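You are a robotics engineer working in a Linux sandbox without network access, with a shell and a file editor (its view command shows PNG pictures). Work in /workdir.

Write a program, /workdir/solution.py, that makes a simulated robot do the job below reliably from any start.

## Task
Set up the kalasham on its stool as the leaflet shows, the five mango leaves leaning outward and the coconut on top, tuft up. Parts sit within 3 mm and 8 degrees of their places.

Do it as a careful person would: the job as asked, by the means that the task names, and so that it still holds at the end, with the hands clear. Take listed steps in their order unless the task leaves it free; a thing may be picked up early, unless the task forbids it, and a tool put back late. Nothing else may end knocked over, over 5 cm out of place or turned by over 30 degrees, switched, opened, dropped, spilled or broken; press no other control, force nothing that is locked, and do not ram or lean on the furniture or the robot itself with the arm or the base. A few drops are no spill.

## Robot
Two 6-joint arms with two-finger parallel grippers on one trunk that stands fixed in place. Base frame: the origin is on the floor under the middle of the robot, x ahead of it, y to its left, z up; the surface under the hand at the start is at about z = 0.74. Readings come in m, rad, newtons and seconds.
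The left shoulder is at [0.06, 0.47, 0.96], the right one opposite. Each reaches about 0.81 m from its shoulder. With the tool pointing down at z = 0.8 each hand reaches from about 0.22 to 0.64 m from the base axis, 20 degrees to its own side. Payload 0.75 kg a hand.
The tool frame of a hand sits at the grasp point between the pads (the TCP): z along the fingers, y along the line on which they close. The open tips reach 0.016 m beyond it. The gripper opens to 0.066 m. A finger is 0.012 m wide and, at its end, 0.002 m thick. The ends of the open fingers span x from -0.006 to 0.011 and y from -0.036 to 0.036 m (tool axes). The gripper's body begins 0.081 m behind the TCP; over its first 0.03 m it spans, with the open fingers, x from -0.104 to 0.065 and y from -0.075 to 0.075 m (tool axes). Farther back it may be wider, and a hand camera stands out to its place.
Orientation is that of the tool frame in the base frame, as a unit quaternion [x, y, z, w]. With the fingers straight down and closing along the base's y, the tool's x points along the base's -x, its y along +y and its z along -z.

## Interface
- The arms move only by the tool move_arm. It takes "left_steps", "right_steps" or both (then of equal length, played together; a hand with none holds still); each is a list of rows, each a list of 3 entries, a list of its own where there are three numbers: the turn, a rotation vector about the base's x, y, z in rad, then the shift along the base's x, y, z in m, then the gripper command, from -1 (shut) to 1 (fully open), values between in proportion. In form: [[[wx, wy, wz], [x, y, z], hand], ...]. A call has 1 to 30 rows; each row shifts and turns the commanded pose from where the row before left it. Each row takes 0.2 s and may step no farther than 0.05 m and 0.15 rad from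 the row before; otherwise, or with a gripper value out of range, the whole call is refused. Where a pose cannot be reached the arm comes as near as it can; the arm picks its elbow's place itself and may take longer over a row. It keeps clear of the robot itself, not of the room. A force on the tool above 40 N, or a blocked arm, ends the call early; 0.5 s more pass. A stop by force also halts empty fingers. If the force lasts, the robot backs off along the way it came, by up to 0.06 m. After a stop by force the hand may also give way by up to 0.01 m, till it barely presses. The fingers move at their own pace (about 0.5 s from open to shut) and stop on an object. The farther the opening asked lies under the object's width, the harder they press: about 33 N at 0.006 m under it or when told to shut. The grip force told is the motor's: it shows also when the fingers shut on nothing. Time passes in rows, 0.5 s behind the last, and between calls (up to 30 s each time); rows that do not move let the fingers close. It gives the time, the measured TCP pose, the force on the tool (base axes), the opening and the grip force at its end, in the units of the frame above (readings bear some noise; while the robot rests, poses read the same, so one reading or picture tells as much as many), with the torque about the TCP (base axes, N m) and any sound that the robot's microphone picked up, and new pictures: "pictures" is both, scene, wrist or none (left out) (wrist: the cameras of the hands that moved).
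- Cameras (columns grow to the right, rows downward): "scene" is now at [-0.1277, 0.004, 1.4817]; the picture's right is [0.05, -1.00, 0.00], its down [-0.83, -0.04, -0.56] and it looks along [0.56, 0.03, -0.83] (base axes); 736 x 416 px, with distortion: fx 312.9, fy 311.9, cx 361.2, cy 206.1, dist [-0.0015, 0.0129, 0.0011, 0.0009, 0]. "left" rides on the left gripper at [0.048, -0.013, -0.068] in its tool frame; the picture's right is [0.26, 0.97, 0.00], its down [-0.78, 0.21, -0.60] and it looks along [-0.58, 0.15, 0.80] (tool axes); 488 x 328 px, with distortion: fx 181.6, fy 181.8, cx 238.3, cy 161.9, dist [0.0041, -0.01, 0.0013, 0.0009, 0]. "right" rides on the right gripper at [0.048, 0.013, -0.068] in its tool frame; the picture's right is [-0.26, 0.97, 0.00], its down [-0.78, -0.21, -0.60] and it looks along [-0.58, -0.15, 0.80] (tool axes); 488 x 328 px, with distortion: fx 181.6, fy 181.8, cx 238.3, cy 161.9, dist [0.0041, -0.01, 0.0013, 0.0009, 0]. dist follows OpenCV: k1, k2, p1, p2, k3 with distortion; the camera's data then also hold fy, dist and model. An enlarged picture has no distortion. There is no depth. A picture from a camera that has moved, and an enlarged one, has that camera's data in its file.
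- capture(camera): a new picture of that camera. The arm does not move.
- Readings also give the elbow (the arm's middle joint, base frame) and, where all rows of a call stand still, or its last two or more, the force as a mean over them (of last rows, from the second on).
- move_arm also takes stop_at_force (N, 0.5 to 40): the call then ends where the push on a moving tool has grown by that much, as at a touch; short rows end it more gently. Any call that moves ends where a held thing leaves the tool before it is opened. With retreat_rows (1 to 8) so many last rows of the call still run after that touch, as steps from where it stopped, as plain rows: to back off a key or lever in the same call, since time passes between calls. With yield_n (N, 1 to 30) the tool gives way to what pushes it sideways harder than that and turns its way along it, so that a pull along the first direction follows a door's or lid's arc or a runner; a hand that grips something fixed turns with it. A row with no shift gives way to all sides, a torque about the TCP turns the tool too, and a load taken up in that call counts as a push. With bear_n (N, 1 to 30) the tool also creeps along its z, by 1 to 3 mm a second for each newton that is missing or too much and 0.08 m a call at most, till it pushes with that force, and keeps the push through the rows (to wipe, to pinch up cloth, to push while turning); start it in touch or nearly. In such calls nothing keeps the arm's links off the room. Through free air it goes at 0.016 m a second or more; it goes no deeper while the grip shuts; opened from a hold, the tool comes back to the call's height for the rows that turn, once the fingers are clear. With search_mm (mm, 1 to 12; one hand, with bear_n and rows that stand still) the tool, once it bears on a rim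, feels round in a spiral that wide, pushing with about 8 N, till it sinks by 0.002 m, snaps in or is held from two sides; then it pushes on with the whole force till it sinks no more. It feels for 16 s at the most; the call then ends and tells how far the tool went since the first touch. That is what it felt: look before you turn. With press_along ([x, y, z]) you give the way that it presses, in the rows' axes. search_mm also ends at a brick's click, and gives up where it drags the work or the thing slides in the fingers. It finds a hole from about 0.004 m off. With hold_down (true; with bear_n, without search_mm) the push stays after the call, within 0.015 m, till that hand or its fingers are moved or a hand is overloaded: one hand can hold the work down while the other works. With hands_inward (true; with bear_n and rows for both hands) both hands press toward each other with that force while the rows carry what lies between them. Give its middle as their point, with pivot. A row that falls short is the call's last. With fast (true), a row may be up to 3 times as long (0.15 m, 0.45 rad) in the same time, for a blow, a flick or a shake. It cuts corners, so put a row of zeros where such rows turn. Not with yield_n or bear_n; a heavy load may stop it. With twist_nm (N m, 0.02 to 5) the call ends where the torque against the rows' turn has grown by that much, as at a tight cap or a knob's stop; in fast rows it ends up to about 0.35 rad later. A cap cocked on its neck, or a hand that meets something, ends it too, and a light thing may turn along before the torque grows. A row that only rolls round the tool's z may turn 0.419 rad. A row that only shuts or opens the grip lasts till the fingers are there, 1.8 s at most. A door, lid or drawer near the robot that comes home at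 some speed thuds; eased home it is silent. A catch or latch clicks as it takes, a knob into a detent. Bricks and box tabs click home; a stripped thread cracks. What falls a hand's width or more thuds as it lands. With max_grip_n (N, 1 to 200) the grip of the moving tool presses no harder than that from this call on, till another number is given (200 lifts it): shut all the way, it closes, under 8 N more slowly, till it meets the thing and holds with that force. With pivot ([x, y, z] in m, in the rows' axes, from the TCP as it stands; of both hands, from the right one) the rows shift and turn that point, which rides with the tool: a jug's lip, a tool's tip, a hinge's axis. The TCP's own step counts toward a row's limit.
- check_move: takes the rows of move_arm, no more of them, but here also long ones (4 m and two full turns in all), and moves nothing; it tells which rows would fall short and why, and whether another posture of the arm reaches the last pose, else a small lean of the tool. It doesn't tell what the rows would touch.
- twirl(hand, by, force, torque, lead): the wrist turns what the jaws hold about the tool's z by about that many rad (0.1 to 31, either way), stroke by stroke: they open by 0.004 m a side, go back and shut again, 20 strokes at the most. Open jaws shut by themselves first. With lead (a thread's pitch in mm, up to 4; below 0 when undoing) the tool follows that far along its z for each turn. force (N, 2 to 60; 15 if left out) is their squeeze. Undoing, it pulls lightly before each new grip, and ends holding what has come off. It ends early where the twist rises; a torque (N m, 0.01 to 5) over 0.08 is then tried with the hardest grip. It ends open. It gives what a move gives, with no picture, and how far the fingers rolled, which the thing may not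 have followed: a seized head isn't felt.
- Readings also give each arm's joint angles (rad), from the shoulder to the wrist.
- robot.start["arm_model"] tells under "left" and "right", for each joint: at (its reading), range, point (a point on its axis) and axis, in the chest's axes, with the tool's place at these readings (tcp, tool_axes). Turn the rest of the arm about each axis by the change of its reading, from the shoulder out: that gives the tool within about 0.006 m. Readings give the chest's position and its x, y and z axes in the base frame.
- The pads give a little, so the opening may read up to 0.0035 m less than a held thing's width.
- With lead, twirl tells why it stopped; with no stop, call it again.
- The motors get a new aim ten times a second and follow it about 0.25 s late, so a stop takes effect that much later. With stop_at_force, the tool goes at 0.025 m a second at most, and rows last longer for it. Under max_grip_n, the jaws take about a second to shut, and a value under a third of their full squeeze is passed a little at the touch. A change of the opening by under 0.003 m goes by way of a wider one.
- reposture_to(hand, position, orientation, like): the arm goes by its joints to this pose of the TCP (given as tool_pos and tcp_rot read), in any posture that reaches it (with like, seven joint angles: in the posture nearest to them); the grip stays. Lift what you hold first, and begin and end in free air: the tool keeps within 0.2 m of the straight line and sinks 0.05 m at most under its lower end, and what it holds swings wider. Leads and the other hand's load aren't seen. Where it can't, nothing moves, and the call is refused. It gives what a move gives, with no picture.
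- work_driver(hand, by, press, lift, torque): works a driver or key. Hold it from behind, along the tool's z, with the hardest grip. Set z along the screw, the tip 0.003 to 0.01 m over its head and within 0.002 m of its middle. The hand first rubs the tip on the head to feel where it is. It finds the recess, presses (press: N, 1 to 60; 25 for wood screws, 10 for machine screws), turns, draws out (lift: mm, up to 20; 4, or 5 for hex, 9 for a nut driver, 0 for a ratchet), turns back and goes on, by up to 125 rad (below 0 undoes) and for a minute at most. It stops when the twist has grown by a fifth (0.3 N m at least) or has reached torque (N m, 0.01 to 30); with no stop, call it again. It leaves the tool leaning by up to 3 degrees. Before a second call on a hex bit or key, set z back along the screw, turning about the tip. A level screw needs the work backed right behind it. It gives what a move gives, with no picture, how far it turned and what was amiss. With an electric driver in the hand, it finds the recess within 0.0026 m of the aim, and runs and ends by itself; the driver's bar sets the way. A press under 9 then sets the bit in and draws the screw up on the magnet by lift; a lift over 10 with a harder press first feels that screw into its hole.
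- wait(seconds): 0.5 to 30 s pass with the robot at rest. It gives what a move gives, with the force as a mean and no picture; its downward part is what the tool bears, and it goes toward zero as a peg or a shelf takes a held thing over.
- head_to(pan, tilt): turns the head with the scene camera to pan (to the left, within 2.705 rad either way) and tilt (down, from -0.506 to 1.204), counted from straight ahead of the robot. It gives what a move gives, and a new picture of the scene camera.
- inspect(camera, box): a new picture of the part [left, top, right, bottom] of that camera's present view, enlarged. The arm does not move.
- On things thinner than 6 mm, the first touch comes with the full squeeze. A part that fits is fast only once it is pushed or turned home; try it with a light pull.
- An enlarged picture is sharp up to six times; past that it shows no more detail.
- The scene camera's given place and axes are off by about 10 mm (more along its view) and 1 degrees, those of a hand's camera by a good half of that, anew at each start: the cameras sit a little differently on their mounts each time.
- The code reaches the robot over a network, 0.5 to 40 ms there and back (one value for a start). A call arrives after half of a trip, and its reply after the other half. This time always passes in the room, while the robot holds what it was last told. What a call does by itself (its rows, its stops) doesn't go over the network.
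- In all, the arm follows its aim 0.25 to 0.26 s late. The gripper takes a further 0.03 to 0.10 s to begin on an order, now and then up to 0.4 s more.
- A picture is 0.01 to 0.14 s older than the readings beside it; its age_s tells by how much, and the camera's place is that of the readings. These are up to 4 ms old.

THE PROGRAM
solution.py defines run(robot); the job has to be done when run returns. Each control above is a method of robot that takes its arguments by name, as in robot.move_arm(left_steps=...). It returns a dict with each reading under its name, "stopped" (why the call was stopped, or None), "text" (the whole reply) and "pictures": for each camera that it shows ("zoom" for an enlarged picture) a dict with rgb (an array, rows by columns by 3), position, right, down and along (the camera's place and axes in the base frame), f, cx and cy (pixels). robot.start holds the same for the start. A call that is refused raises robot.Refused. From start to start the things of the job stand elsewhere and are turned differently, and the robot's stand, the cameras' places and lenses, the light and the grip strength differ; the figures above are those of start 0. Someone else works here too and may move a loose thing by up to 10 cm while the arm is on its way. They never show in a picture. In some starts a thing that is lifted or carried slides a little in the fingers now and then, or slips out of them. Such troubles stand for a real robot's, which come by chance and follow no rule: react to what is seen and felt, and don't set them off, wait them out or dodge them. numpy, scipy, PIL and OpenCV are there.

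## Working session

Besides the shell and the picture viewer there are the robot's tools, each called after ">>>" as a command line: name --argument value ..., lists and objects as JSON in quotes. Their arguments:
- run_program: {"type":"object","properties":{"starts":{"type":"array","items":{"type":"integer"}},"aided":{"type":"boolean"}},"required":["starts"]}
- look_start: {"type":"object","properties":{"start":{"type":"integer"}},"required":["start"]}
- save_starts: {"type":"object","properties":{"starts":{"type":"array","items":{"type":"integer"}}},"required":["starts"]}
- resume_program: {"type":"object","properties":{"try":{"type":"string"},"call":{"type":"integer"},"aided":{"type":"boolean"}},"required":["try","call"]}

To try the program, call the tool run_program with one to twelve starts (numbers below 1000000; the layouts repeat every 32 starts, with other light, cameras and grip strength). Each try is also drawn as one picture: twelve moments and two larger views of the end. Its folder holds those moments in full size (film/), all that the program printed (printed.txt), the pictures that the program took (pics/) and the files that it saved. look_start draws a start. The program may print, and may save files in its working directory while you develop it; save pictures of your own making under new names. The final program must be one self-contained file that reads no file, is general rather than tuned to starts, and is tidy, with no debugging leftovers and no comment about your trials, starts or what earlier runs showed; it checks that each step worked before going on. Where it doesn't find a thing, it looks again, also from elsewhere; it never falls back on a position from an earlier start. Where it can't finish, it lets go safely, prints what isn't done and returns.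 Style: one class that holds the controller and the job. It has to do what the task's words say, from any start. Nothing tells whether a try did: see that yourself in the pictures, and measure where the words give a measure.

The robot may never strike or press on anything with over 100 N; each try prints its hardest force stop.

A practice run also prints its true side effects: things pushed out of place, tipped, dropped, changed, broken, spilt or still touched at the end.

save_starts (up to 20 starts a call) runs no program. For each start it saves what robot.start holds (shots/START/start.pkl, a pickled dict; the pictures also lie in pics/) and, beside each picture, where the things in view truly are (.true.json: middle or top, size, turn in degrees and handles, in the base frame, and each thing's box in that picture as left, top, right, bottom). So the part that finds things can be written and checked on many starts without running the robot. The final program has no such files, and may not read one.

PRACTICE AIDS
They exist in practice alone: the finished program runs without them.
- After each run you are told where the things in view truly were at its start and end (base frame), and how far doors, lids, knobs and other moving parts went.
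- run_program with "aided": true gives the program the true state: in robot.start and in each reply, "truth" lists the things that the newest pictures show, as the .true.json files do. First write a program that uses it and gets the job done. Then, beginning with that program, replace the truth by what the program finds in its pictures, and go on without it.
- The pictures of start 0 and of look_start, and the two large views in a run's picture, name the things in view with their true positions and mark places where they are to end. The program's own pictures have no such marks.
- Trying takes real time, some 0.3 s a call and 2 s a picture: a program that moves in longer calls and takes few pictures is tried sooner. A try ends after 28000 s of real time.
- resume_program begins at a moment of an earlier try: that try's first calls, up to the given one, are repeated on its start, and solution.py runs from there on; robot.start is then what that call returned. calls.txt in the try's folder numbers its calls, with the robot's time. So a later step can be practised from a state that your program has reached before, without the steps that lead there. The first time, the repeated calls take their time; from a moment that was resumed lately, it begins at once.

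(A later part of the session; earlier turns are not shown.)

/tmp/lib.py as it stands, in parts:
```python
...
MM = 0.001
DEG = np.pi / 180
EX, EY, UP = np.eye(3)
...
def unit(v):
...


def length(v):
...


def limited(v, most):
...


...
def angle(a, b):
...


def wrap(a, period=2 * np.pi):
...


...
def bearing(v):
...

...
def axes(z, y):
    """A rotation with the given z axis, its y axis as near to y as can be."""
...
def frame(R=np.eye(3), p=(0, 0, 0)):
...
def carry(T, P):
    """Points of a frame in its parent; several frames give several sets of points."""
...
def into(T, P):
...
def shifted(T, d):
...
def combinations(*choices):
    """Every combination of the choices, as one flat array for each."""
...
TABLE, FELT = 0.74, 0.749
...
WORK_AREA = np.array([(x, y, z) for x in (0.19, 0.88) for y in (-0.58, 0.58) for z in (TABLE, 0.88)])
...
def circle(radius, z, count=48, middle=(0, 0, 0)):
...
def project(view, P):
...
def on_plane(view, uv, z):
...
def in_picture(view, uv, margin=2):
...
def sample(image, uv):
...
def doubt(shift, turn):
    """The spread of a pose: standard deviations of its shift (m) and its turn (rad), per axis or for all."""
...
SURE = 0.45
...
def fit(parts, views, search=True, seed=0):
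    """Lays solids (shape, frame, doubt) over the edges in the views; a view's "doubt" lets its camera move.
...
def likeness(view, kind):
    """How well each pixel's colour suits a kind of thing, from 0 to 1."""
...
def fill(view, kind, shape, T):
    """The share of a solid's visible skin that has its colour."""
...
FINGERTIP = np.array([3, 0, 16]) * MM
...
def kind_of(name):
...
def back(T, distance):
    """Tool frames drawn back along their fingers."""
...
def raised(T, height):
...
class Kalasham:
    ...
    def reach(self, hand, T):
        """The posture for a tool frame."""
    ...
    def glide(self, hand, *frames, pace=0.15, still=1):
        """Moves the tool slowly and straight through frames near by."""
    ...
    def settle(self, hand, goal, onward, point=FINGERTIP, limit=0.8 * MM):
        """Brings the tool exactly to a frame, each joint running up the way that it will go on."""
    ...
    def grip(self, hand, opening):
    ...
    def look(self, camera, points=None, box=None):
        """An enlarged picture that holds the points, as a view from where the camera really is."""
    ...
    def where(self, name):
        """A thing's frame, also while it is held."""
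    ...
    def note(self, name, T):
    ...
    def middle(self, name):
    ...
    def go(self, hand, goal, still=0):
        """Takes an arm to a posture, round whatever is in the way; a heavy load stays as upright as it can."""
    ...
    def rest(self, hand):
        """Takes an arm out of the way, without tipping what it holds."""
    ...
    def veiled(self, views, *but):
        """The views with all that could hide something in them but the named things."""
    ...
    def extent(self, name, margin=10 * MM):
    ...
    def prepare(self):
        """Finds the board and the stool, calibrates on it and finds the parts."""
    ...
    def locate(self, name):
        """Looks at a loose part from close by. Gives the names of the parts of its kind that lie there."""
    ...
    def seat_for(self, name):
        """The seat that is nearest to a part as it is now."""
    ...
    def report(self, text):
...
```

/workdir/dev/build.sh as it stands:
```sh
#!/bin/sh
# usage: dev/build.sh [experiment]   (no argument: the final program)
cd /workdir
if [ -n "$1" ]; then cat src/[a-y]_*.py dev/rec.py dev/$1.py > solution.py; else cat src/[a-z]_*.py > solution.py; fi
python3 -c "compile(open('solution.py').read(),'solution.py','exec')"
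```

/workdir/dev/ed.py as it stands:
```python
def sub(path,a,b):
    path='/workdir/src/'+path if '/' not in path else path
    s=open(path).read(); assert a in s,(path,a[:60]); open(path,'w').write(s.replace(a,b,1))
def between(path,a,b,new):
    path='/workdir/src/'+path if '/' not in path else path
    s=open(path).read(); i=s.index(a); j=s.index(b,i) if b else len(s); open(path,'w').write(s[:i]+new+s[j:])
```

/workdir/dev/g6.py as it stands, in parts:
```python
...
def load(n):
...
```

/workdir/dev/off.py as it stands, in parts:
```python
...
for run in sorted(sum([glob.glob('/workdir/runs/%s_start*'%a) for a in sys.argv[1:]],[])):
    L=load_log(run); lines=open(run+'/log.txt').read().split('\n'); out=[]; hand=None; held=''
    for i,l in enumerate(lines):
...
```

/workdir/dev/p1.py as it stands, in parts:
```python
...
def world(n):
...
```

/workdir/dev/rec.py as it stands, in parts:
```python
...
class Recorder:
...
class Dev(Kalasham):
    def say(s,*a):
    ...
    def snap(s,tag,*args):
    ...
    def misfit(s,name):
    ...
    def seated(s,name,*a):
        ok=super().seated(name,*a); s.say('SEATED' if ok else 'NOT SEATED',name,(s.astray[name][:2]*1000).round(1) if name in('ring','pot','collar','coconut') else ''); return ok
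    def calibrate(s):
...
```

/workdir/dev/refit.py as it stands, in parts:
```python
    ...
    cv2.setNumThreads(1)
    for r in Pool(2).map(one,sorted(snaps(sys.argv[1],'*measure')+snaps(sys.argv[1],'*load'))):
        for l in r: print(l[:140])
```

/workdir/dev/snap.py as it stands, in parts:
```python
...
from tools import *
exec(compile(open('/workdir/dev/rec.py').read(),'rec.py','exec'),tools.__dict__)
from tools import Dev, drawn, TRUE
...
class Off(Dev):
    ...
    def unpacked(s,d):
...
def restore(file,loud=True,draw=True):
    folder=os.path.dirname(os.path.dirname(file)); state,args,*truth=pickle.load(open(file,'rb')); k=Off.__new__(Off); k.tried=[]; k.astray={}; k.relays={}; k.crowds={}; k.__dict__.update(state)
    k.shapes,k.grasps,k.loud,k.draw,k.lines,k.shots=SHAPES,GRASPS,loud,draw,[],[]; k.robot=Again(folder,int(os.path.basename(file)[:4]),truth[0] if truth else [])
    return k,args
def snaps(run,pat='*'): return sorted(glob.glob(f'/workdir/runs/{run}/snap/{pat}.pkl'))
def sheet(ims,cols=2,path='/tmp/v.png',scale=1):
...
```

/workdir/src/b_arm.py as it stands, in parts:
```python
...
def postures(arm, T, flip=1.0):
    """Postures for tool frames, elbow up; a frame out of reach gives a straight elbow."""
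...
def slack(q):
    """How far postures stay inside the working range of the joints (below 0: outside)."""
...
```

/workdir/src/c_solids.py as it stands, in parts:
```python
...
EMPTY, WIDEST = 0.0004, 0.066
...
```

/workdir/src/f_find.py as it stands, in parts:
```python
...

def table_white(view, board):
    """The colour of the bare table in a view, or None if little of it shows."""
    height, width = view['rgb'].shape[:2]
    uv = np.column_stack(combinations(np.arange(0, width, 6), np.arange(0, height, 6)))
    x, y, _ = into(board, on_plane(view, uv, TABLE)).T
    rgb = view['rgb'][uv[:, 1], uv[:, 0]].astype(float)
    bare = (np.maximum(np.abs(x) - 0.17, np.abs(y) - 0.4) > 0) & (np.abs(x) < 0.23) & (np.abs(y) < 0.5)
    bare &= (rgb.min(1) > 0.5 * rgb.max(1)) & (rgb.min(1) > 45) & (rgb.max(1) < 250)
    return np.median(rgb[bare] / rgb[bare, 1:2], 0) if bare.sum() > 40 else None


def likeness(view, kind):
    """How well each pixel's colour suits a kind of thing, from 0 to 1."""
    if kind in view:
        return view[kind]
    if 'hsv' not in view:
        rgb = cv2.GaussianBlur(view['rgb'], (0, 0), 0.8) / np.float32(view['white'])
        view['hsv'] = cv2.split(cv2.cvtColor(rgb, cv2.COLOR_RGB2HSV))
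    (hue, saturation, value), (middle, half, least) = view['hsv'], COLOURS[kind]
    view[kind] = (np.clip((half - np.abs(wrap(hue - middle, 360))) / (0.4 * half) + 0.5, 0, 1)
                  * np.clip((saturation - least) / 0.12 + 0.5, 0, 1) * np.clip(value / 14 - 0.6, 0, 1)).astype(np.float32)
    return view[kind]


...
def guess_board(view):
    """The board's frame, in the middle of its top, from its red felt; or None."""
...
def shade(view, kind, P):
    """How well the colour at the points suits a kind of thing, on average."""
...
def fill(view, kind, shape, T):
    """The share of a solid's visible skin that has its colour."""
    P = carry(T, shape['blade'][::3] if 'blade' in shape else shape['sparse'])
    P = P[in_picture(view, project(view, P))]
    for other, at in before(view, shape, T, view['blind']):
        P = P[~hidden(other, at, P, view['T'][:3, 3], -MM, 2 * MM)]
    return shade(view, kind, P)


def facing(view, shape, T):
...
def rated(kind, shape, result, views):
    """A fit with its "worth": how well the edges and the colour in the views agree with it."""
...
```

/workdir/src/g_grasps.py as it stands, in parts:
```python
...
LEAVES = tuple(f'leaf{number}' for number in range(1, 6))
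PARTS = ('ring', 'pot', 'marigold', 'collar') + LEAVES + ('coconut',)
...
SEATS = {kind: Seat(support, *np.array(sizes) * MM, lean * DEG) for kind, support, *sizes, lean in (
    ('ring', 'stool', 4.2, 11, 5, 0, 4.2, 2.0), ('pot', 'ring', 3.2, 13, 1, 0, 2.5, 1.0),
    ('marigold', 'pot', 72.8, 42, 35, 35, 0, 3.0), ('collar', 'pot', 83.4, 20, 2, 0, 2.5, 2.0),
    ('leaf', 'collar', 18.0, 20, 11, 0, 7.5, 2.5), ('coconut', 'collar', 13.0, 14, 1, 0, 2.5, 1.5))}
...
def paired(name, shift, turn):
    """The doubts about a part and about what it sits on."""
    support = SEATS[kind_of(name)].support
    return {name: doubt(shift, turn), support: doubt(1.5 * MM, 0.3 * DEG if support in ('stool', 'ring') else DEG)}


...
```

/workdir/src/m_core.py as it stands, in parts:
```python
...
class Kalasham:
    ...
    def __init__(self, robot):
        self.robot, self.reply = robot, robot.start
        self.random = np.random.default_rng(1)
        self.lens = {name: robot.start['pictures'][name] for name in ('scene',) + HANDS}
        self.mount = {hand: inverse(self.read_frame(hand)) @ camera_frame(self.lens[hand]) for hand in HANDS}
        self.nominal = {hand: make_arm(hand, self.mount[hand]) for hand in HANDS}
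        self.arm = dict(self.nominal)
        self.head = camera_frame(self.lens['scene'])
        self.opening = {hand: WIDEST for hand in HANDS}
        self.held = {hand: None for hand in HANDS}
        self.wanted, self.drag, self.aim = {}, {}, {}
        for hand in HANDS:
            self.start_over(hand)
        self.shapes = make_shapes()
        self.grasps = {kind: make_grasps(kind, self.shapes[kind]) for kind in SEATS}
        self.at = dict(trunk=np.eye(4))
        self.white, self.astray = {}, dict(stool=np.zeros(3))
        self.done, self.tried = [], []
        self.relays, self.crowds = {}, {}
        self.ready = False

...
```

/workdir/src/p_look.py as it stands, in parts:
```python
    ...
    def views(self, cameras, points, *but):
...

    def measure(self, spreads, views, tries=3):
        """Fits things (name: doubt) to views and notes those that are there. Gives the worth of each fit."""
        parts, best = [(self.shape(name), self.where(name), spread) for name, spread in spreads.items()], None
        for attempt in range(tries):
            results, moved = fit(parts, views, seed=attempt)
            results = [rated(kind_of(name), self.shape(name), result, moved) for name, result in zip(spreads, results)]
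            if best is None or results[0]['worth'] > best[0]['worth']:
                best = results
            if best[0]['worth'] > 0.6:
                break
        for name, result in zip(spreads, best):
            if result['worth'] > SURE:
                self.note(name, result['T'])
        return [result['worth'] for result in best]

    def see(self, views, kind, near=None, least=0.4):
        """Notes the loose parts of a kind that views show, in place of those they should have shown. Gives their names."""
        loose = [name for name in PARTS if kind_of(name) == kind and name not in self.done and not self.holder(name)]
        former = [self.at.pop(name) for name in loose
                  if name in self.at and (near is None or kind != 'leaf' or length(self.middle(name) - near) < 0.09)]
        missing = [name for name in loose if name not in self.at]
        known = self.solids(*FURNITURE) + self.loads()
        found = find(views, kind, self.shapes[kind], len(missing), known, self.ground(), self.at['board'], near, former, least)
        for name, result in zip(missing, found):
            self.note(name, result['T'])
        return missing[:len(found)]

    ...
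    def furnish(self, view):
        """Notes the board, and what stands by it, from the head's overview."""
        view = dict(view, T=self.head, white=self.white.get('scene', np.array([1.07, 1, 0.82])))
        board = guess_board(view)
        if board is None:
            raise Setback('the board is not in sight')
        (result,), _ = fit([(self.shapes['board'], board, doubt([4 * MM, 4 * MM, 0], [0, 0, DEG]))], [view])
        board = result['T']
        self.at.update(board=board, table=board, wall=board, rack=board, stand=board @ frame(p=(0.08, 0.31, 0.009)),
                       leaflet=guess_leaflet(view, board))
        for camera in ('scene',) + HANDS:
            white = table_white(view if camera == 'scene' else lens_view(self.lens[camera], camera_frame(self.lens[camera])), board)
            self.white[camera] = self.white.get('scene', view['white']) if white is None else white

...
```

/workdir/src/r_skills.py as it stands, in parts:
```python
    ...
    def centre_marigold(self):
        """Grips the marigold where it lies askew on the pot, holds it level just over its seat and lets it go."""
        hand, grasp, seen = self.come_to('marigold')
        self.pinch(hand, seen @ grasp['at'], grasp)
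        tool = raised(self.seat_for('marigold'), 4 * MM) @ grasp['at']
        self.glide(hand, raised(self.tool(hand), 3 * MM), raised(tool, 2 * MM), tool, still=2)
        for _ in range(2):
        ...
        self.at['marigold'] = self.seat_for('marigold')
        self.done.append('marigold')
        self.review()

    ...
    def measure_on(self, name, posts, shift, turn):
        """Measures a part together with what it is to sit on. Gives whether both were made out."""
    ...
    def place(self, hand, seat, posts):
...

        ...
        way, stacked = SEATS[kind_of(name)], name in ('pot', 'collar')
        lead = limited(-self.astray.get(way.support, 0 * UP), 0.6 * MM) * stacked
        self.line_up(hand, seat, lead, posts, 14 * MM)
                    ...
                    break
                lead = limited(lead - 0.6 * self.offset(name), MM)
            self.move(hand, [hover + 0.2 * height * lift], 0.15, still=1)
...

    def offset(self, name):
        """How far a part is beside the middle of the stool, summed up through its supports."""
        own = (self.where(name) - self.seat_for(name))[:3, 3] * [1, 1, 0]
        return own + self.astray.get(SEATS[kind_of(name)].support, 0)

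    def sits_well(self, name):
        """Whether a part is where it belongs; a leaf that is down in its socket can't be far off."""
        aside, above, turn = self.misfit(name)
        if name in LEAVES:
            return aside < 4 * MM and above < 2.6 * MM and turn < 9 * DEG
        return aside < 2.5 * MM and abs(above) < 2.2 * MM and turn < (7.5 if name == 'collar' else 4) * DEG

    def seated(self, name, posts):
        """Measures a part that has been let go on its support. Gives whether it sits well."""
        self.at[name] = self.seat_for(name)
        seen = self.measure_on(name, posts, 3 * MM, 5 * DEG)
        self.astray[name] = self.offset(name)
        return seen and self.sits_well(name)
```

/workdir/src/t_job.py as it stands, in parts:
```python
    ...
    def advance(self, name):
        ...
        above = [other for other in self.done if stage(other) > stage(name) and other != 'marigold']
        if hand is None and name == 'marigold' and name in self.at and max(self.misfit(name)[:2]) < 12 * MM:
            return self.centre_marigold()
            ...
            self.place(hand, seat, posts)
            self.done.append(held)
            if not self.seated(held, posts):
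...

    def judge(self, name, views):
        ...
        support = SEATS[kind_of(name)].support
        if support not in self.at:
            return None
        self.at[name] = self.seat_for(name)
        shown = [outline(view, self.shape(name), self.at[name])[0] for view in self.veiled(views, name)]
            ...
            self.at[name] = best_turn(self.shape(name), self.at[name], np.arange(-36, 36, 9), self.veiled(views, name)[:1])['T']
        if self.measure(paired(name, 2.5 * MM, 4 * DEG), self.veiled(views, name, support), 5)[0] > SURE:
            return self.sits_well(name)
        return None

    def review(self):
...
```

```bash
cd /workdir && export OMP_NUM_THREADS=1 OPENBLAS_NUM_THREADS=1; cat > /tmp/ed6.py <<'E'
import sys; sys.path.insert(0,'/workdir/dev')
from ed import *
between('f_find.py','def table_white','def likeness','''def table_white(view, board=None):
    """The colour of the bare table in a view, or None if little of it shows; with no board, that of its lighter part."""
    height, width = view['rgb'].shape[:2]
    uv = np.column_stack(combinations(np.arange(0, width, 6), np.arange(0, height, 6)))
    rgb, spots = view['rgb'][uv[:, 1], uv[:, 0]].astype(float), on_plane(view, uv, TABLE)
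    if board is None:
        bare = (np.abs(spots - WORK_AREA.mean(0)) < np.ptp(WORK_AREA, axis=0) / 2).T[:2].all(0)
        bare &= rgb.min(1) > np.percentile(rgb[bare].min(1), 65)
    else:
        x, y, _ = np.abs(into(board, spots)).T
        bare = ((x > 0.17) | (y > 0.4)) & (x < 0.23) & (y < 0.5)
    bare &= (rgb.min(1) > 0.5 * rgb.max(1)) & (rgb.min(1) > 45) & (rgb.max(1) < 250)
    return np.median(rgb[bare] / rgb[bare, 1:2], 0) if bare.sum() > 40 else None


''')
sub('p_look.py','''        view = dict(view, T=self.head, white=self.white.get('scene', np.array([1.07, 1, 0.82])))
        board = guess_board(view)
''','''        view = dict(view, T=self.head)
        view['white'] = table_white(view)
        board = None if view['white'] is None else guess_board(view)
''')
between('p_look.py','    def measure(self','    def see(','''    def measure(self, spreads, views, tries=4):
        """Fits things (name: doubt) to views and notes those that are there. Gives the worth of each fit.

        A fit that suits one view alone counts for less, and is sought again along that view's line of sight."""
        parts, best = [(self.shape(name), self.where(name), spread) for name, spread in spreads.items()], None
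        shape, T, spread = parts[0]
        for attempt in range(tries):
            parts[0] = (shape, T, spread * (1 + attempt / 3))
            if attempt % 2:
                surest = views[np.argmax([match * min(count, 25) for match, count in best[0]['per_view']])]
                sight = np.r_[unit(carry(T, shape['middle']) - surest['T'][:3, 3]), 0, 0, 0]
                parts[0] = (shape, best[0]['T'], 0.7 * spread + np.outer(sight, sight) * 4 * MM)
            results, moved = fit(parts, views, seed=attempt)
            results = [rated(kind_of(name), self.shape(name), result, moved) for name, result in zip(spreads, results)]
            matches = sorted(match for match, count in results[0]['per_view'] if count > 20)
            results[0]['worth'] *= np.interp(([1] + matches)[-2:][0], [0.25, 0.5], [0.7, 1])
            if best is None or results[0]['worth'] > best[0]['worth']:
                best = results
            if best[0]['worth'] > 0.6:
                break
        for name, result in zip(spreads, best):
            if result['worth'] > SURE:
                self.note(name, result['T'])
        return [result['worth'] for result in best]

''')
E
python3 /tmp/ed6.py; cat > /tmp/a.py <<'E'
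import sys; sys.path.insert(0,'/workdir/dev')
from snap import *
import re
from multiprocessing import Pool
jobs=[]
for run in sorted(glob.glob('runs/018_*')+glob.glob('runs/022_*')):
    old={}
    for l in open(run+'/log.txt'):
        m=re.match(r'\s*(\d+)\s+\d+s\s+fit (\w+) ([\d.]+) (.*)',l)
        if m: old[int(m[1]),m[2]]=(float(m[3]),m[4])
    for f in snaps(run[5:],'*measure'):
        n=int(os.path.basename(f)[:4]); _,args,*_=pickle.load(open(f,'rb')); name=list(args[0])[0]
        if (n,name) in old and 0.2<old[n,name][0]<(0.56 if name[:4]=='leaf' else 0.52): jobs.append((f,name,old[n,name]))
def one(j):
    f,name,old=j; k,(spreads,views)=restore(f,False,False); k.measure(spreads,[k.unpacked(v) for v in views])
    return '%s %s %.2f %s\n        %s'%(f[14:-12].replace('snap/',''),name,*old,k.lines[0])
print(len(jobs))
for s in Pool(2).map(one,jobs): print(re.sub(' +',' ',s).replace('moved ',''))
E
time python3 /tmp/a.py
```

```text
20
018_start32/0376 leaf5 0.51 0.59/70 0.71/66 1.8mm 0.7° err[1 1 0] tilt 127/127
 fit leaf5 0.51 0.59/70 0.71/66 1.8mm 0.7° err[1 1 0] tilt 127/127
018_start32/0410 leaf5 0.55 0.61/26 0.67/55 0.3mm 0.4° err[ 0 -1 0] tilt 1/1
 fit leaf5 0.55 0.61/26 0.67/55 0.4mm 0.5° err[ 0 -1 0] tilt 1/1
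018_start37/0214 leaf5 0.53 0.85/58 0.80/66 1.4mm 0.5° err[0 1 0] tilt 65/66
 fit leaf5 0.53 0.86/58 0.78/67 2.1mm 0.4° err[1 1 0] tilt 65/66
018_start37/0504 coconut 0.24 0.32/13 0.27/58 0.30/102 1.5mm 1.4° err[-25 8 -6] tilt 1/28
 fit coconut 0.26 0.39/24 0.49/29 0.32/98 1.7mm 1.8° err[-25 8 -6] tilt 1/28
018_start37/0545 coconut 0.28 0.29/13 0.36/70 0.35/101 1.1mm 2.3° err[19 -8 -4] tilt 1/20
 fit coconut 0.21 0.36/23 0.46/24 0.28/84 1.8mm 1.5° err[19 -8 -4] tilt 1/20
018_start37/0572 coconut 0.38 0.42/104 0.38/142 1.9mm 2.0° err[ 5 2 -2] tilt 12/0
 fit coconut 0.61 0.70/114 0.58/124 2.8mm 2.9° err[5 2 1] tilt 9/0
018_start37/0634 leaf3 0.22 0.40/69 0.42/47 0.41/58 3.1mm 2.3° err[23 -4 3] tilt 3/4
 fit leaf3 0.20 0.40/69 0.42/47 0.41/58 3.1mm 2.3° err[23 -4 3] tilt 3/4
018_start39/0373 leaf2 0.54 0.00/0 0.75/32 0.52/60 0.7mm 0.6° err[ 0 0 -1] tilt 1/2
 fit leaf2 0.54 0.00/0 0.69/32 0.56/61 1.1mm 0.7° err[ 0 0 -2] tilt 1/2
018_start39/0381 leaf2 0.53 0.00/0 0.66/32 0.56/61 0.6mm 0.4° err[-1 0 -1] tilt 1/1
 fit leaf2 0.54 0.00/0 0.67/32 0.56/63 0.8mm 0.5° err[-1 0 -1] tilt 1/1
018_start44/0375 leaf3 0.53 0.39/44 0.78/39 0.69/70 2.5mm 2.7° err[-1 0 0] tilt 3/2
 fit leaf3 0.62 0.55/44 0.72/38 0.77/70 4.4mm 1.7° err[1 1 1] tilt 2/2
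022_start101/0301 leaf5 0.43 0.79/62 0.86/65 1.0mm 1.1° err[-1 0 1] tilt 65/66
 fit leaf5 0.44 0.81/62 0.87/65 1.1mm 1.3° err[-1 0 1] tilt 65/66
022_start108/0233 leaf2 0.47 0.25/91 0.92/64 4.2mm 1.9° err[-2 -5 -2] tilt 3/4
 fit leaf2 0.69 0.73/99 0.76/63 7.3mm 2.3° err[-2 0 0] tilt 4/4
022_start108/0238 leaf2 0.48 0.30/93 0.82/75 1.2mm 1.4° err[-2 -4 -1] tilt 2/3
 fit leaf2 0.44 0.37/93 0.81/75 2.0mm 2.1° err[-2 -5 -1] tilt 1/3
022_start108/0243 leaf2 0.51 0.34/92 0.81/76 0.2mm 0.9° err[-2 -4 -1] tilt 2/5
 fit leaf2 0.41 0.34/92 0.81/76 0.5mm 1.1° err[-2 -4 -1] tilt 1/5
022_start108/0246 leaf2 0.45 0.29/71 0.75/55 0.7mm 0.5° err[-2 -3 0] tilt 1/4
 fit leaf2 0.70 0.80/94 0.75/74 4.2mm 4.5° err[-2 1 0] tilt 3/4
022_start98/0494 leaf1 0.52 0.76/58 0.69/44 0.59/93 0.7mm 0.5° err[-1 0 -2] tilt 1/3
 fit leaf1 0.52 0.76/58 0.69/44 0.59/93 0.7mm 0.5° err[-1 0 -2] tilt 1/3
022_start98/0498 leaf1 0.54 0.78/56 0.75/42 0.59/85 0.0mm 1.2° err[-1 -1 -2] tilt 1/2
 fit leaf1 0.54 0.78/56 0.75/42 0.59/85 0.1mm 1.3° err[-1 -1 -2] tilt 1/2
022_start98/0507 leaf1 0.51 0.67/62 0.70/43 0.58/93 0.2mm 0.2° err[-1 -1 -2] tilt 1/3
 fit leaf1 0.52 0.69/62 0.74/43 0.58/93 0.3mm 0.2° err[-1 -1 -2] tilt 1/3
022_start98/0511 leaf1 0.54 0.70/43 0.78/36 0.60/73 0.4mm 0.3° err[-1 -1 -1] tilt 0/2
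 fit leaf1 0.55 0.73/43 0.77/36 0.60/73 0.5mm 0.4° err[-1 -1 -1] tilt 0/2
022_start98/0652 collar 0.51 0.59/144 0.47/158 1.2mm 0.9° err[1 0 1] tilt 1/0
 fit collar 0.55 0.61/154 0.53/160 3.8mm 2.5° err[-1 1 2] tilt 2/0
real	0m40.534s
user	1m16.631s
sys	0m0.964s
```

```bash
cd /workdir && export OMP_NUM_THREADS=1 OPENBLAS_NUM_THREADS=1; cat > /tmp/a.py <<'E'
import sys; sys.path.insert(0,'/workdir/dev')
from snap import *
ims=[]
for f in ('runs/022_start101/snap/0301_measure.pkl','runs/018_start37/snap/0214_measure.pkl'):
    k,(spreads,views)=restore(f); V=[k.unpacked(v) for v in views]; k.measure(spreads,V); n=list(spreads)[0]
    for v in V:
        P=carry(k.where(n),k.shape(n)['blade']); likeness(v,'leaf'); uv=project(v,P); uv=uv[in_picture(v,uv)].astype(int)
        print(v['camera'],v['white'],fill(v,'leaf',k.shape(n),k.where(n)),[np.percentile(c[uv[:,1],uv[:,0]],[20,50,80]).round(2) for c in v['hsv']])
    ims+=k.shots
sheet(ims,2)
E
python3 /tmp/a.py
```

```text
  fit leaf5 0.44 0.81/62 0.87/65 moved 1.1mm 1.3° err[-1  0  1] tilt 65/66
right [1.054 1.    0.788] 0.05399882 [array([20.41, 35.63, 64.1 ]), array([0.59, 0.67, 0.75]), array([12.34, 15.18, 18.03])]
scene [1.117 1.    0.821] 0.6246287 [array([ 70.12, 106.69, 125.63]), array([0.25, 0.35, 0.44]), array([49., 58., 69.])]
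  fit leaf5 0.53 0.86/58 0.78/67 moved 2.1mm 0.4° err[1 1 0] tilt 65/66
right [1.085 1.    0.777] 0.11951959 [array([30.5 , 43.  , 60.73]), array([0.61, 0.68, 0.72]), array([15.67, 18.43, 20.27])]
scene [1.098 1.    0.776] 0.58198386 [array([ 85.61, 105.75, 348.67]), array([0.29, 0.37, 0.5 ]), array([59.22, 65.6 , 76.  ])]
```

View /tmp/v.png

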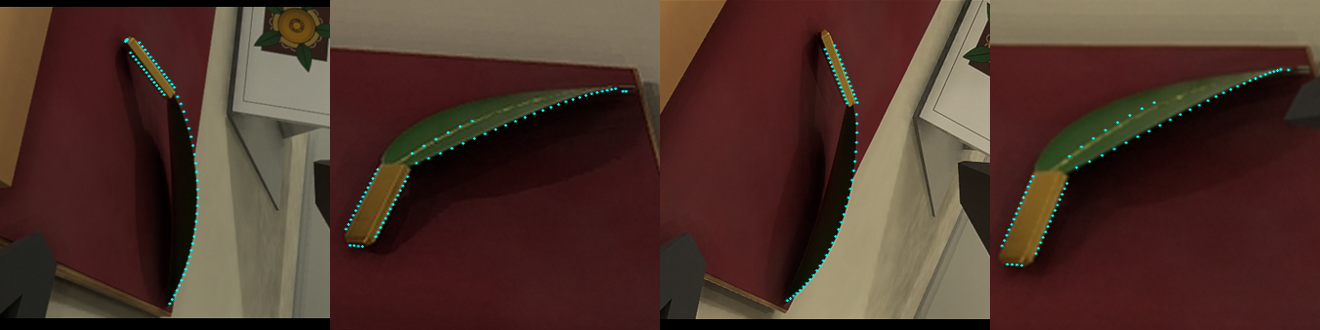

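```bash
cd /workdir && export OMP_NUM_THREADS=1 OPENBLAS_NUM_THREADS=1; cat > /tmp/ed7.py <<'E'
import sys; sys.path.insert(0,'/workdir/dev')
from ed import *
sub('f_find.py','''    """The share of a solid's visible skin that has its colour."""''','''    """The share of a solid's visible skin that has its colour; what lies in deep shade counts half."""''')
sub('f_find.py','''    return shade(view, kind, P)

''','''    share = shade(view, kind, P)
    return max(share, 0.5 * (sample(view['hsv'][2], project(view, P)[None]) < 26).mean()) if len(P) > 5 else share

''')
sub('g_grasps.py',"('pot', 'ring', 3.2, 13","('pot', 'stool', 7.4, 13")
sub('g_grasps.py',"0.3 * DEG if support in ('stool', 'ring') else DEG","0.3 * DEG if support == 'stool' else DEG")
sub('r_skills.py',"lead = limited(-self.astray.get(way.support, 0 * UP), 0.6 * MM) * stacked","lead = limited(-self.astray.get(way.support, 0 * UP), 0.8 * MM) * stacked")
sub('r_skills.py',"lead = limited(lead - 0.6 * self.offset(name), MM)","lead = limited(lead - 0.6 * self.offset(name), 1.3 * MM)")
between('r_skills.py','    def offset(self',None,'''    def offset(self, name):
        """How far a part is beside the middle of the stool, summed up through its supports."""
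        own = self.middle(name) - carry(self.seat_for(name), self.shape(name)['middle'])
        return own * [1, 1, 0] + self.astray.get(SEATS[kind_of(name)].support, 0)

    def sits_well(self, name):
        """Whether a part is where it belongs. A leaf that is down in its socket can't be far off; of the others,
        most is asked while nothing has been put on them."""
        aside, above, turn = self.misfit(name)
        if name in LEAVES:
            return aside < 4 * MM and above < 2.6 * MM and turn < 9 * DEG
        if name != self.done[-1] or self.placings[name] > 3:
            return aside < 4 * MM and abs(above) < 3 * MM and turn < 8 * DEG
        self.astray[name] = self.offset(name)
        return (max(aside, length(self.astray[name])) < 2.3 * MM and abs(above) < 2.2 * MM
                and turn < dict(collar=6, marigold=5).get(name, 3) * DEG)

    def seated(self, name, posts):
        """Measures a part that has been let go on its support. Gives whether it sits well."""
        self.at[name] = self.seat_for(name)
        return self.measure_on(name, posts, 3 * MM, 5 * DEG) and self.sits_well(name)

    def count_done(self, name):
        self.done.append(name)
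        self.placings[name] += 1
''')
sub('r_skills.py',"self.done.append('marigold')","self.count_done('marigold')")
sub('t_job.py',"self.done.append(held)","self.count_done(held)")
sub('m_core.py',"self.done, self.tried = [], []","self.done, self.tried, self.placings = [], [], dict.fromkeys(PARTS, 0)")
sub('t_job.py',"if hand is None and name == 'marigold' and name in self.at and max(self.misfit(name)[:2]) < 12 * MM:","if hand is None and not above and name == 'marigold' and name in self.at and max(self.misfit(name)[:2]) < 12 * MM:")
sub('t_job.py','''        if self.measure(paired(name, 2.5 * MM, 4 * DEG), self.veiled(views, name, support), 5)[0] > SURE:
            return self.sits_well(name)
        return None
''','''        laden = name == 'pot' and 'collar' in self.done
        spreads = {name: doubt(2.5 * MM, (0.5 if laden else 4) * DEG), support: doubt(0.5 * MM, 0.2 * DEG)}
        return self.sits_well(name) if self.measure(spreads, self.veiled(views, name, support), 5)[0] > SURE else None
''')
sub('t_job.py',"""        if support not in self.at:
            return None
""","""        if support not in self.at or name == 'pot' and 'ring' not in self.at:
            return None
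""")
sub('/workdir/dev/rec.py',"(s.astray[name][:2]*1000).round(1) if name in('ring','pot','collar','coconut') else ''","(s.astray[name][:2]*1000).round(1) if name in s.astray else ''")
sub('/workdir/dev/snap.py',"k.crowds={};","k.crowds={}; k.placings=dict.fromkeys(PARTS,0);")
E
python3 /tmp/ed7.py; grep -n "astray" src/*.py | cut -c1-140; dev/log.sh 022_start98 0 112 "posts|fit stool" | grep -E "fit|misfit|grip|place|SEAT|approach|load" | cut -c1-125 | tail -42
```

```text
src/m_core.py:28:        self.white, self.astray = {}, dict(stool=np.zeros(3))
src/r_skills.py:253:        lead = limited(-self.astray.get(way.support, 0 * UP), 0.8 * MM) * stacked
src/r_skills.py:280:        return own * [1, 1, 0] + self.astray.get(SEATS[kind_of(name)].support, 0)
src/r_skills.py:290:        self.astray[name] = self.offset(name)
src/r_skills.py:291:        return (max(aside, length(self.astray[name])) < 2.3 * MM and abs(above) < 2.2 * MM
 53 139s approach left ring w9 tip [-33. 6. 2.] cost 1.1
 56 145s fit ring 0.66 0.65/135 0.72/156 moved 1.8mm 0.6° err[0 2 0] tilt 0/0
 61 156s grip left miss [ 0.3 -1.1 -0.3] -> [-0.5 -1.1 -0.3] w 7.6 F 33.2 lean 42
 64 158s load ring 0.84 0.83/62 0.90/108 tries 1 shift [3.7 0.7 2. ] turn [-3. 6. 4.] w 6.4 err[1 1 0] tilt 7/7
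 65 164s place left ring
 71 176s fit ring 0.56 0.24/18 0.72/63 0.60/112 moved 2.2mm 1.7° err[0 0 1] tilt 2/1
 80 191s fit ring 0.65 0.65/27 0.60/63 0.74/113 moved 2.0mm 2.4° err[1 0 0] tilt 3/2
 89 206s fit ring 0.61 0.92/17 0.52/62 0.71/117 moved 0.5mm 1.2° err[0 0 0] tilt 2/0
 98 220s fit ring 0.57 0.74/13 0.52/62 0.65/118 moved 0.3mm 0.3° err[ 0 1 -1] tilt 1/1
 102 224s fit ring 0.58 0.89/12 0.53/62 0.66/118 moved 0.3mm 0.2° err[ 0 0 -1] tilt 1/1
 106 230s fit ring 0.57 0.67/9 0.64/62 0.60/102 moved 0.6mm 0.9° err[0 0 0] tilt 1/2
 106 230s misfit ring [-0.4 0.7 0.7] 1.2°
 107 234s grip left miss [ 0.2 -0.2 2.2] -> [-0.4 0.3 1.6] w 16.0 F 0.1 lean 33
 111 237s fit ring 0.57 0.66/54 0.61/86 0.57/101 moved 1.0mm 1.2° err[ 1 0 -1] tilt 1/0
 111 237s misfit ring [ 0.1 0.3 -1.1] 1.2°
 111 237s SEATED ring [0.1 0.3]
```

```bash
cd /workdir && export OMP_NUM_THREADS=1 OPENBLAS_NUM_THREADS=1; python3 - <<'E'
import sys; sys.path.insert(0,'/workdir/dev')
from ed import *
sub('r_skills.py','''        return (max(aside, length(self.astray[name])) < 2.3 * MM and abs(above) < 2.2 * MM
                and turn < dict(collar=6, marigold=5).get(name, 3) * DEG)''','''        centred = name == 'coconut' or length(self.astray[name]) < 2.3 * MM
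        return centred and max(aside, abs(above)) < 2.3 * MM and turn < dict(collar=6, marigold=5).get(name, 3) * DEG''')
E
cat dev/p1.py | head -30; cat > /tmp/a.py <<'E'
import sys; sys.path.insert(0,'/workdir/dev')
from p1 import *
ims=[]
for n in (1,4,8,15,21,23,26,3,10,25,27):
    k=world(n); T=k.at['coconut']; c=carry(T,(0,0,.045)); B=k.at['board']; sh=np.array([.06,.47,0])
    print(n,'centre',c.round(3),'board',into(B,c).round(3),'dist %.3f tuft %.3f'%(length((c-sh)[:2]),length((carry(T,(0,0,.119))-sh)[:2])),'yaw vs radial %.0f'%(wrap(bearing(T[:3,2])-bearing(c-sh))/DEG),'tilt %.0f'%(angle(T[:3,2],UP)/DEG))
    if n in (3,10,25,27):
        im=np.full((500,330,3),255,np.uint8)
        for name,F in k.at.items():
            if name in('table','wall','trunk'): continue
            P=carry(F,k.shape(name)['skin']); col=dict(board=(200,200,255),coconut=(0,140,255),leaflet=(150,150,150)).get(name,(60,60,60))
            for p in P: cv2.circle(im,(int((.55-p[1])*550),int((.95-p[0])*550)),1,col,-1) if name!='board' else None
        P=carry(B,[(x,y,0) for x,y in((-.16,-.39),(.16,-.39),(.16,.39),(-.16,.39))]); cv2.polylines(im,[np.int32([((.55-p[1])*550,(.95-p[0])*550) for p in P])],True,(0,0,255))
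        for r in (.589,.735): cv2.circle(im,(int((.55-.47)*550),int((.95-.06)*550)),int(r*550),(0,160,0))
        ims.append(im[:420])
cv2.imwrite('/tmp/v.png',np.hstack(ims))
E
python3 /tmp/a.py
```

```text
"offline planning statistics on the 32 layouts (true poses; leaves: rolled by guess)"
from tools import *
import json
from fake import Fake
NAME=dict(ring='pot ring',pot='kalasham pot',marigold='marigold',collar='collar',coconut='coconut')
def world(n):
    k=Kalasham(Fake('runs/011_start34')); t=json.load(open(glob.glob(f'shots/{n}/pics/*scene.true.json')[0]))['things']
    b=tr(t,'board')[0]; B=frame(spin(2,b['yaw']*DEG+np.pi/2),np.r_[b['centre'][:2],FELT]); st=tr(t,'stool')[0]
    k.at.update(board=B,table=B,wall=B,rack=B,stand=B@frame(p=(0.08,0.31,0.009)),leaflet=B@frame(spin(1,27*DEG),(0.22,0,-0.009)),stool=frame(spin(2,st['yaw']*DEG),np.r_[st['centre'][:2],STOOL_TOP]))
    rng=np.random.default_rng(n); ground=[(k.shapes[x],B) for x in('table','board','rack')]
    for name,s in NAME.items():
        x=tr(t,s)
        if not x: x=[dict(centre=[.6,.3,.8],yaw=0,tilt=0)]
        x=x[0]; R=spin(2,x['yaw']*DEG)@spin(1,x['tilt']*DEG); k.at[name]=frame(R,x['centre']-R@k.shapes[name]['middle'])
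    for name,x in zip(LEAVES,tr(t,'mango')):
        roll=np.arccos(np.clip(np.cos(x['tilt']*DEG)/np.cos(54.6*DEG),-1,1))*rng.choice([-1,1])
        R=spin(2,x['yaw']*DEG)@(spin(0,roll)@spin(1,54.6*DEG) if x['tilt']>20 else np.eye(3)); T=frame(R,x['centre']-R@k.shapes['leaf']['middle'])
        k.at[name]=lowered(k.shapes['leaf'],T,-UP,ground) if x['tilt']>20 else T
    real=pickle.load(open('/workdir/dev/worlds.pkl','rb'))[n]; guess=[k.at[x] for x in LEAVES if x in k.at]; mid=k.shapes['leaf']['middle']; k.at=dict(real)
    for x in LEAVES:
        if x not in k.at: k.at[x]=max(guess,key=lambda T:min(length(carry(T,mid)-k.middle(o)) for o in LEAVES if o in k.at))
    for h in HANDS: k.wanted[h]=rest_posture(h)
    return k
def one(n):
    k=world(n); txt='%2d '%n; t0=time.process_time()
    for name in PARTS:
        k.relays.clear()
        if name in LEAVES: name=k.easiest([x for x in LEAVES if x not in k.done])
        c,h,g=k.best_grasp(name,k.at[name]); txt+='%s '%(name[:3] if name not in LEAVES else 'L'+name[-1])
        if h is None: txt+='NOPICK '; seat=k.next_seats(name)[0]
1 centre [0.579 0.486 0.782] board [0.07  0.497 0.033] dist 0.519 tuft 0.523 yaw vs radial 91 tilt 109
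4 centre [0.554 0.483 0.781] board [0.1   0.496 0.032] dist 0.494 tuft 0.497 yaw vs radial 91 tilt 108
8 centre [0.55  0.414 0.781] board [0.053 0.472 0.032] dist 0.493 tuft 0.478 yaw vs radial 106 tilt 108
15 centre [0.483 0.482 0.78 ] board [0.034 0.509 0.031] dist 0.423 tuft 0.436 yaw vs radial 84 tilt 108
21 centre [0.59  0.482 0.782] board [0.141 0.487 0.033] dist 0.530 tuft 0.539 yaw vs radial 87 tilt 109
23 centre [0.626 0.448 0.781] board [0.111 0.507 0.032] dist 0.566 tuft 0.568 yaw vs radial 92 tilt 108
26 centre [0.552 0.4   0.781] board [0.05  0.461 0.032] dist 0.497 tuft 0.473 yaw vs radial 114 tilt 109
3 centre [0.724 0.204 0.781] board [0.241 0.266 0.032] dist 0.715 tuft 0.785 yaw vs radial 10 tilt 107
10 centre [0.78  0.275 0.781] board [0.284 0.293 0.032] dist 0.746 tuft 0.817 yaw vs radial 5 tilt 107
25 centre [0.713 0.334 0.781] board [0.262 0.337 0.032] dist 0.667 tuft 0.736 yaw vs radial 7 tilt 109
27 centre [0.716 0.279 0.78 ] board [0.265 0.281 0.031] dist 0.683 tuft 0.752 yaw vs radial 12 tilt 108
```

View /tmp/v.png

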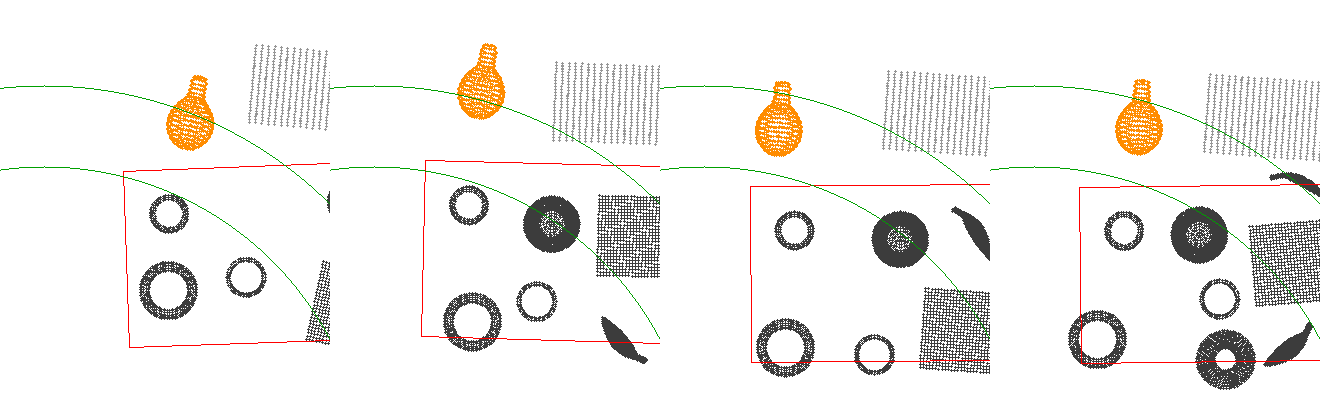

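```bash
cd /workdir && export OMP_NUM_THREADS=1 OPENBLAS_NUM_THREADS=1; sed -n 20,70p src/b_arm.py; sed -n 288,352p src/c_solids.py; cat > dev/t5.py <<'E'
def run(robot):
    k=Dev(Recorder(robot)); k.prepare(); h='left'
    def tell(tag):
        k.look('scene',k.extent('coconut',.06)); t=[x for x in k.robot.truth if 'coconut' in x['name']]
        k.say(tag,'tip',(carry(k.tool(h),FINGERTIP)*1000).round(1),'w %.1f'%(k.width(h)*1000),k.reply[h+'_finger_force'],k.reply[h+'_contact_force'],t and (t[0]['centre'],t[0]['tilt'],t[0]['yaw']))
    for trial in range(2):
        if not k.locate('coconut'): return
        T=k.at['coconut']; c=carry(T,(0,0,.045)); out=unit(T[:3,2]*[1,1,0]); line=np.cross(UP,out); options=[]
        for lean,turn,roll in zip(*combinations(np.arange(0,66,5),(12,0,-15,-30),(1,-1))):
            R=axes(out*np.sin(lean*DEG)-UP*np.cos(lean*DEG),roll*line); normal=out*np.sin(turn*DEG)+UP*np.cos(turn*DEG)
            corner=max([np.array([-3,0,16])*MM,np.array([9,0,16])*MM],key=lambda p:-(R@p)@normal)
            tool=frame(R,c+normal*21*MM-R@corner); q=postures(k.arm[h],np.array([tool,raised(tool,.035),raised(back(tool,.03),.02)]))
            if slack(q).min()>0.03 and turn<70-lean: options.append((abs(turn-8)/10+lean/60+np.exp(-slack(q).min()/.1),lean,turn,tool))
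        _,lean,turn,tool=min(options,key=lambda o:o[0]); k.say('lean',lean,'turn',turn,c)
        k.opening[h]=WIDEST; k.go(h,k.reach(h,raised(back(tool,.03),.02)),still=2)
        k.settle(h,raised(back(tool,.008),.012),tool,limit=1.5*MM); tell('before')
        k.glide(h,tool,still=2); tell('touch')
        k.grip(h,0); tell('shut')
        try:
            for z in (.006,.015,.035): k.glide(h,raised(tool,z),still=1); tell('up')
            if k.width(h)>.05:
                goal=shifted(tool,-out*.03); k.glide(h,raised(goal,.035),still=1); tell('over'); k.glide(h,goal,still=1); tell('down')
        except Setback as e: k.report('Setback %s'%e); tell('stopped')
        k.grip(h,WIDEST); k.glide(h,raised(back(k.tool(h),.03),.02)); tell('open'); k.rest(h)
E
dev/build.sh t5
```

```text
def make_arm(hand, mount, errors=np.zeros(len(ERROR_SPREAD))):
    return dict(zero=errors[:6], shoulder=np.array([0.06, 0.47 * SIDE[hand], 0.96]) + errors[6:9],
                links=np.array([0.06, 0.3, 0.3]) + errors[9:12],
                mount=frame(rot(errors[15:18]) @ mount[:3, :3], mount[:3, 3] + errors[12:15]))


def linkage(arm, q):
    """Tool frames and elbow places for postures."""
    q = np.asarray(q, float) + arm['zero']
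    ahead, upper, fore = arm['links']
    waist = spin(2, q[..., 0])
    elbow = arm['shoulder'] + waist @ spin(1, q[..., 1]) @ np.array([ahead, 0, upper])
    forearm = waist @ spin(1, q[..., 1] + q[..., 2] - np.pi / 2)
    hand = forearm @ spin(0, q[..., 3]) @ spin(1, q[..., 4]) @ spin(0, q[..., 5])
    return frame(hand @ FLANGE, elbow + forearm[..., 0] * fore + hand[..., 0] * WRIST_TO_TCP), elbow


def postures(arm, T, flip=1.0):
    """Postures for tool frames, elbow up; a frame out of reach gives a straight elbow."""
    ahead, upper, fore = arm['links']
    long, bend = np.hypot(ahead, upper), np.arctan2(ahead, upper)
    wrist = T[..., :3, 3] - T[..., :3, 2] * WRIST_TO_TCP - arm['shoulder']
    waist = np.arctan2(wrist[..., 1], wrist[..., 0])
    fold = np.arccos(np.clip((length(wrist) ** 2 - long ** 2 - fore ** 2) / (2 * long * fore), -1, 1))
    shoulder = (np.arctan2(length(wrist[..., :2]), wrist[..., 2]) - bend
                - np.arctan2(fore * np.sin(fold), long + fore * np.cos(fold)))
    M = spin(1, np.pi / 2 - shoulder - fold - bend) @ spin(2, -waist) @ T[..., :3, :3] @ FLANGE.T
    return np.stack([waist, shoulder, fold + bend, np.arctan2(flip * M[..., 1, 0], -flip * M[..., 2, 0]),
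                     flip * np.arccos(np.clip(M[..., 0, 0], -1, 1)),
                     np.arctan2(flip * M[..., 0, 1], flip * M[..., 0, 2])], -1) - arm['zero']


def levers(arm, q, point):
    """How fast each joint raises a point of the tool."""
    return (carry(linkage(arm, q + 1e-4 * np.eye(6))[0], point) - carry(linkage(arm, q)[0], point))[:, 2] / 1e-4


def slack(q):
    """How far postures stay inside the working range of the joints (below 0: outside)."""
    return np.minimum(q - LOWEST, HIGHEST - q).min(-1)


def rest_posture(hand):
    return np.array([-0.1 * SIDE[hand], -0.3, 1.6, 0, 1.6, 0])


def travel(a, b):
    """A measure of the way between postures, about in metres."""
    return length((a - b) * [0.5, 0.5, 0.35, 0.12, 0.2, 0.08])




def gripper_room(T, opening, things, cap=14 * MM):
    """For each tool frame, the room that the gripper has beyond what it should have, up to cap."""
    P, moves, margin = gripper_probes()
    apart = np.multiply.outer(np.broadcast_to(opening, len(T)), moves)
    middles = P.mean(1)
    extent = (length(P - middles[:, None]) + margin).max(1)
    at_middles = room(carry(T, middles + apart), things, cap + extent.max())
    free = np.minimum(at_middles.min(1) - margin.mean(1)[at_middles.argmin(1)], cap)
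    i, j = np.nonzero((at_middles - extent < free[:, None]) & (free[:, None] > -6 * MM))
    closer = room(carry(T[i], P[j] + apart[i, j][:, None]), things, cap + margin.max()) - margin[j]
    np.minimum.at(free, i, closer.min(1))
    return free


def make_limb(a, b, radius=36 * MM):
    def distance(P):
        share = np.clip((P - a) @ (b - a) / length(b - a) ** 2, 0, 1)
        return length(P - a - share[..., None] * (b - a)) - radius

    corners = box_skin(0, np.full(3, radius), 1)
    return dict(solid(distance, None, np.vstack([a + corners, b + corners])), halo=5 * MM)


def make_shapes():
    return dict(
        ring=make_ring(), pot=make_pot(), marigold=make_marigold(), collar=make_collar(), leaf=make_leaf(),
        coconut=make_coconut(), stool=make_stool(),
        table=make_block((500, 620, 50), (275, 0, -59), 0.5), wall=make_block((1000, 50, 900), (0, -652, 0), 0.5),
        board=make_block((160, 390, 4.5), (0, 0, -4.5), 12 * MM), rack=make_block((15, 122, 8.5), (20, -260, 8.5)),
        stand=make_ring(34.0, 26.0, 9.0), leaflet=dict(make_block((3, 210, 149), (3, 0, 149), 12 * MM), page=True),
        trunk=make_block((150, 600, 440), (0, 0, 440), 0.5))


def room(P, things, cap=30 * MM):
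    """Distance from each point to the nearest of the things (solid, frame); farther than cap counts as cap."""
    flat = P.reshape(-1, 3)
    columns, out = np.ascontiguousarray(flat.T), np.full(len(flat), cap)
    least, most = columns.min(1, initial=9), columns.max(1, initial=-9)
    for shape, T in things:
        corners = carry(T, shape['corners'])
        low, high = corners.min(0) - cap, corners.max(0) + cap
        if (low > most).any() or (high < least).any():
            continue
        near = np.flatnonzero(((columns > low[:, None]) & (columns < high[:, None])).all(0))
        if len(near):
            out[near] = np.minimum(out[near], shape['distance']((flat.take(near, 0) - T[:3, 3]) @ T[:3, :3]))
    return out.reshape(P.shape[:-1])


def lowered(shape, T, way, things, start=25 * MM):
    """The frame moved along a downward way, from a little above, until the solid rests on one of the things."""
    P = carry(T, shape['skin'])
    P = P[P[:, 2] < P[:, 2].min() + 25 * MM]
    way = way / max(-way[2], 0.3)
    steps = np.arange(-start, 2 * start, 3 * MM)
    gaps = room(P[::len(P) // 200 + 1] + steps[:, None, None] * way, things, 6 * MM).min(1)
    free = np.flatnonzero((gaps[:-1] > 0) & (gaps[1:] <= 0))
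    if not len(free):
        return T
    i = free[np.abs(steps[free]).argmin()]
    return shifted(T, (steps[i] + 3 * MM * gaps[i] / (gaps[i] - gaps[i + 1])) * way)
```

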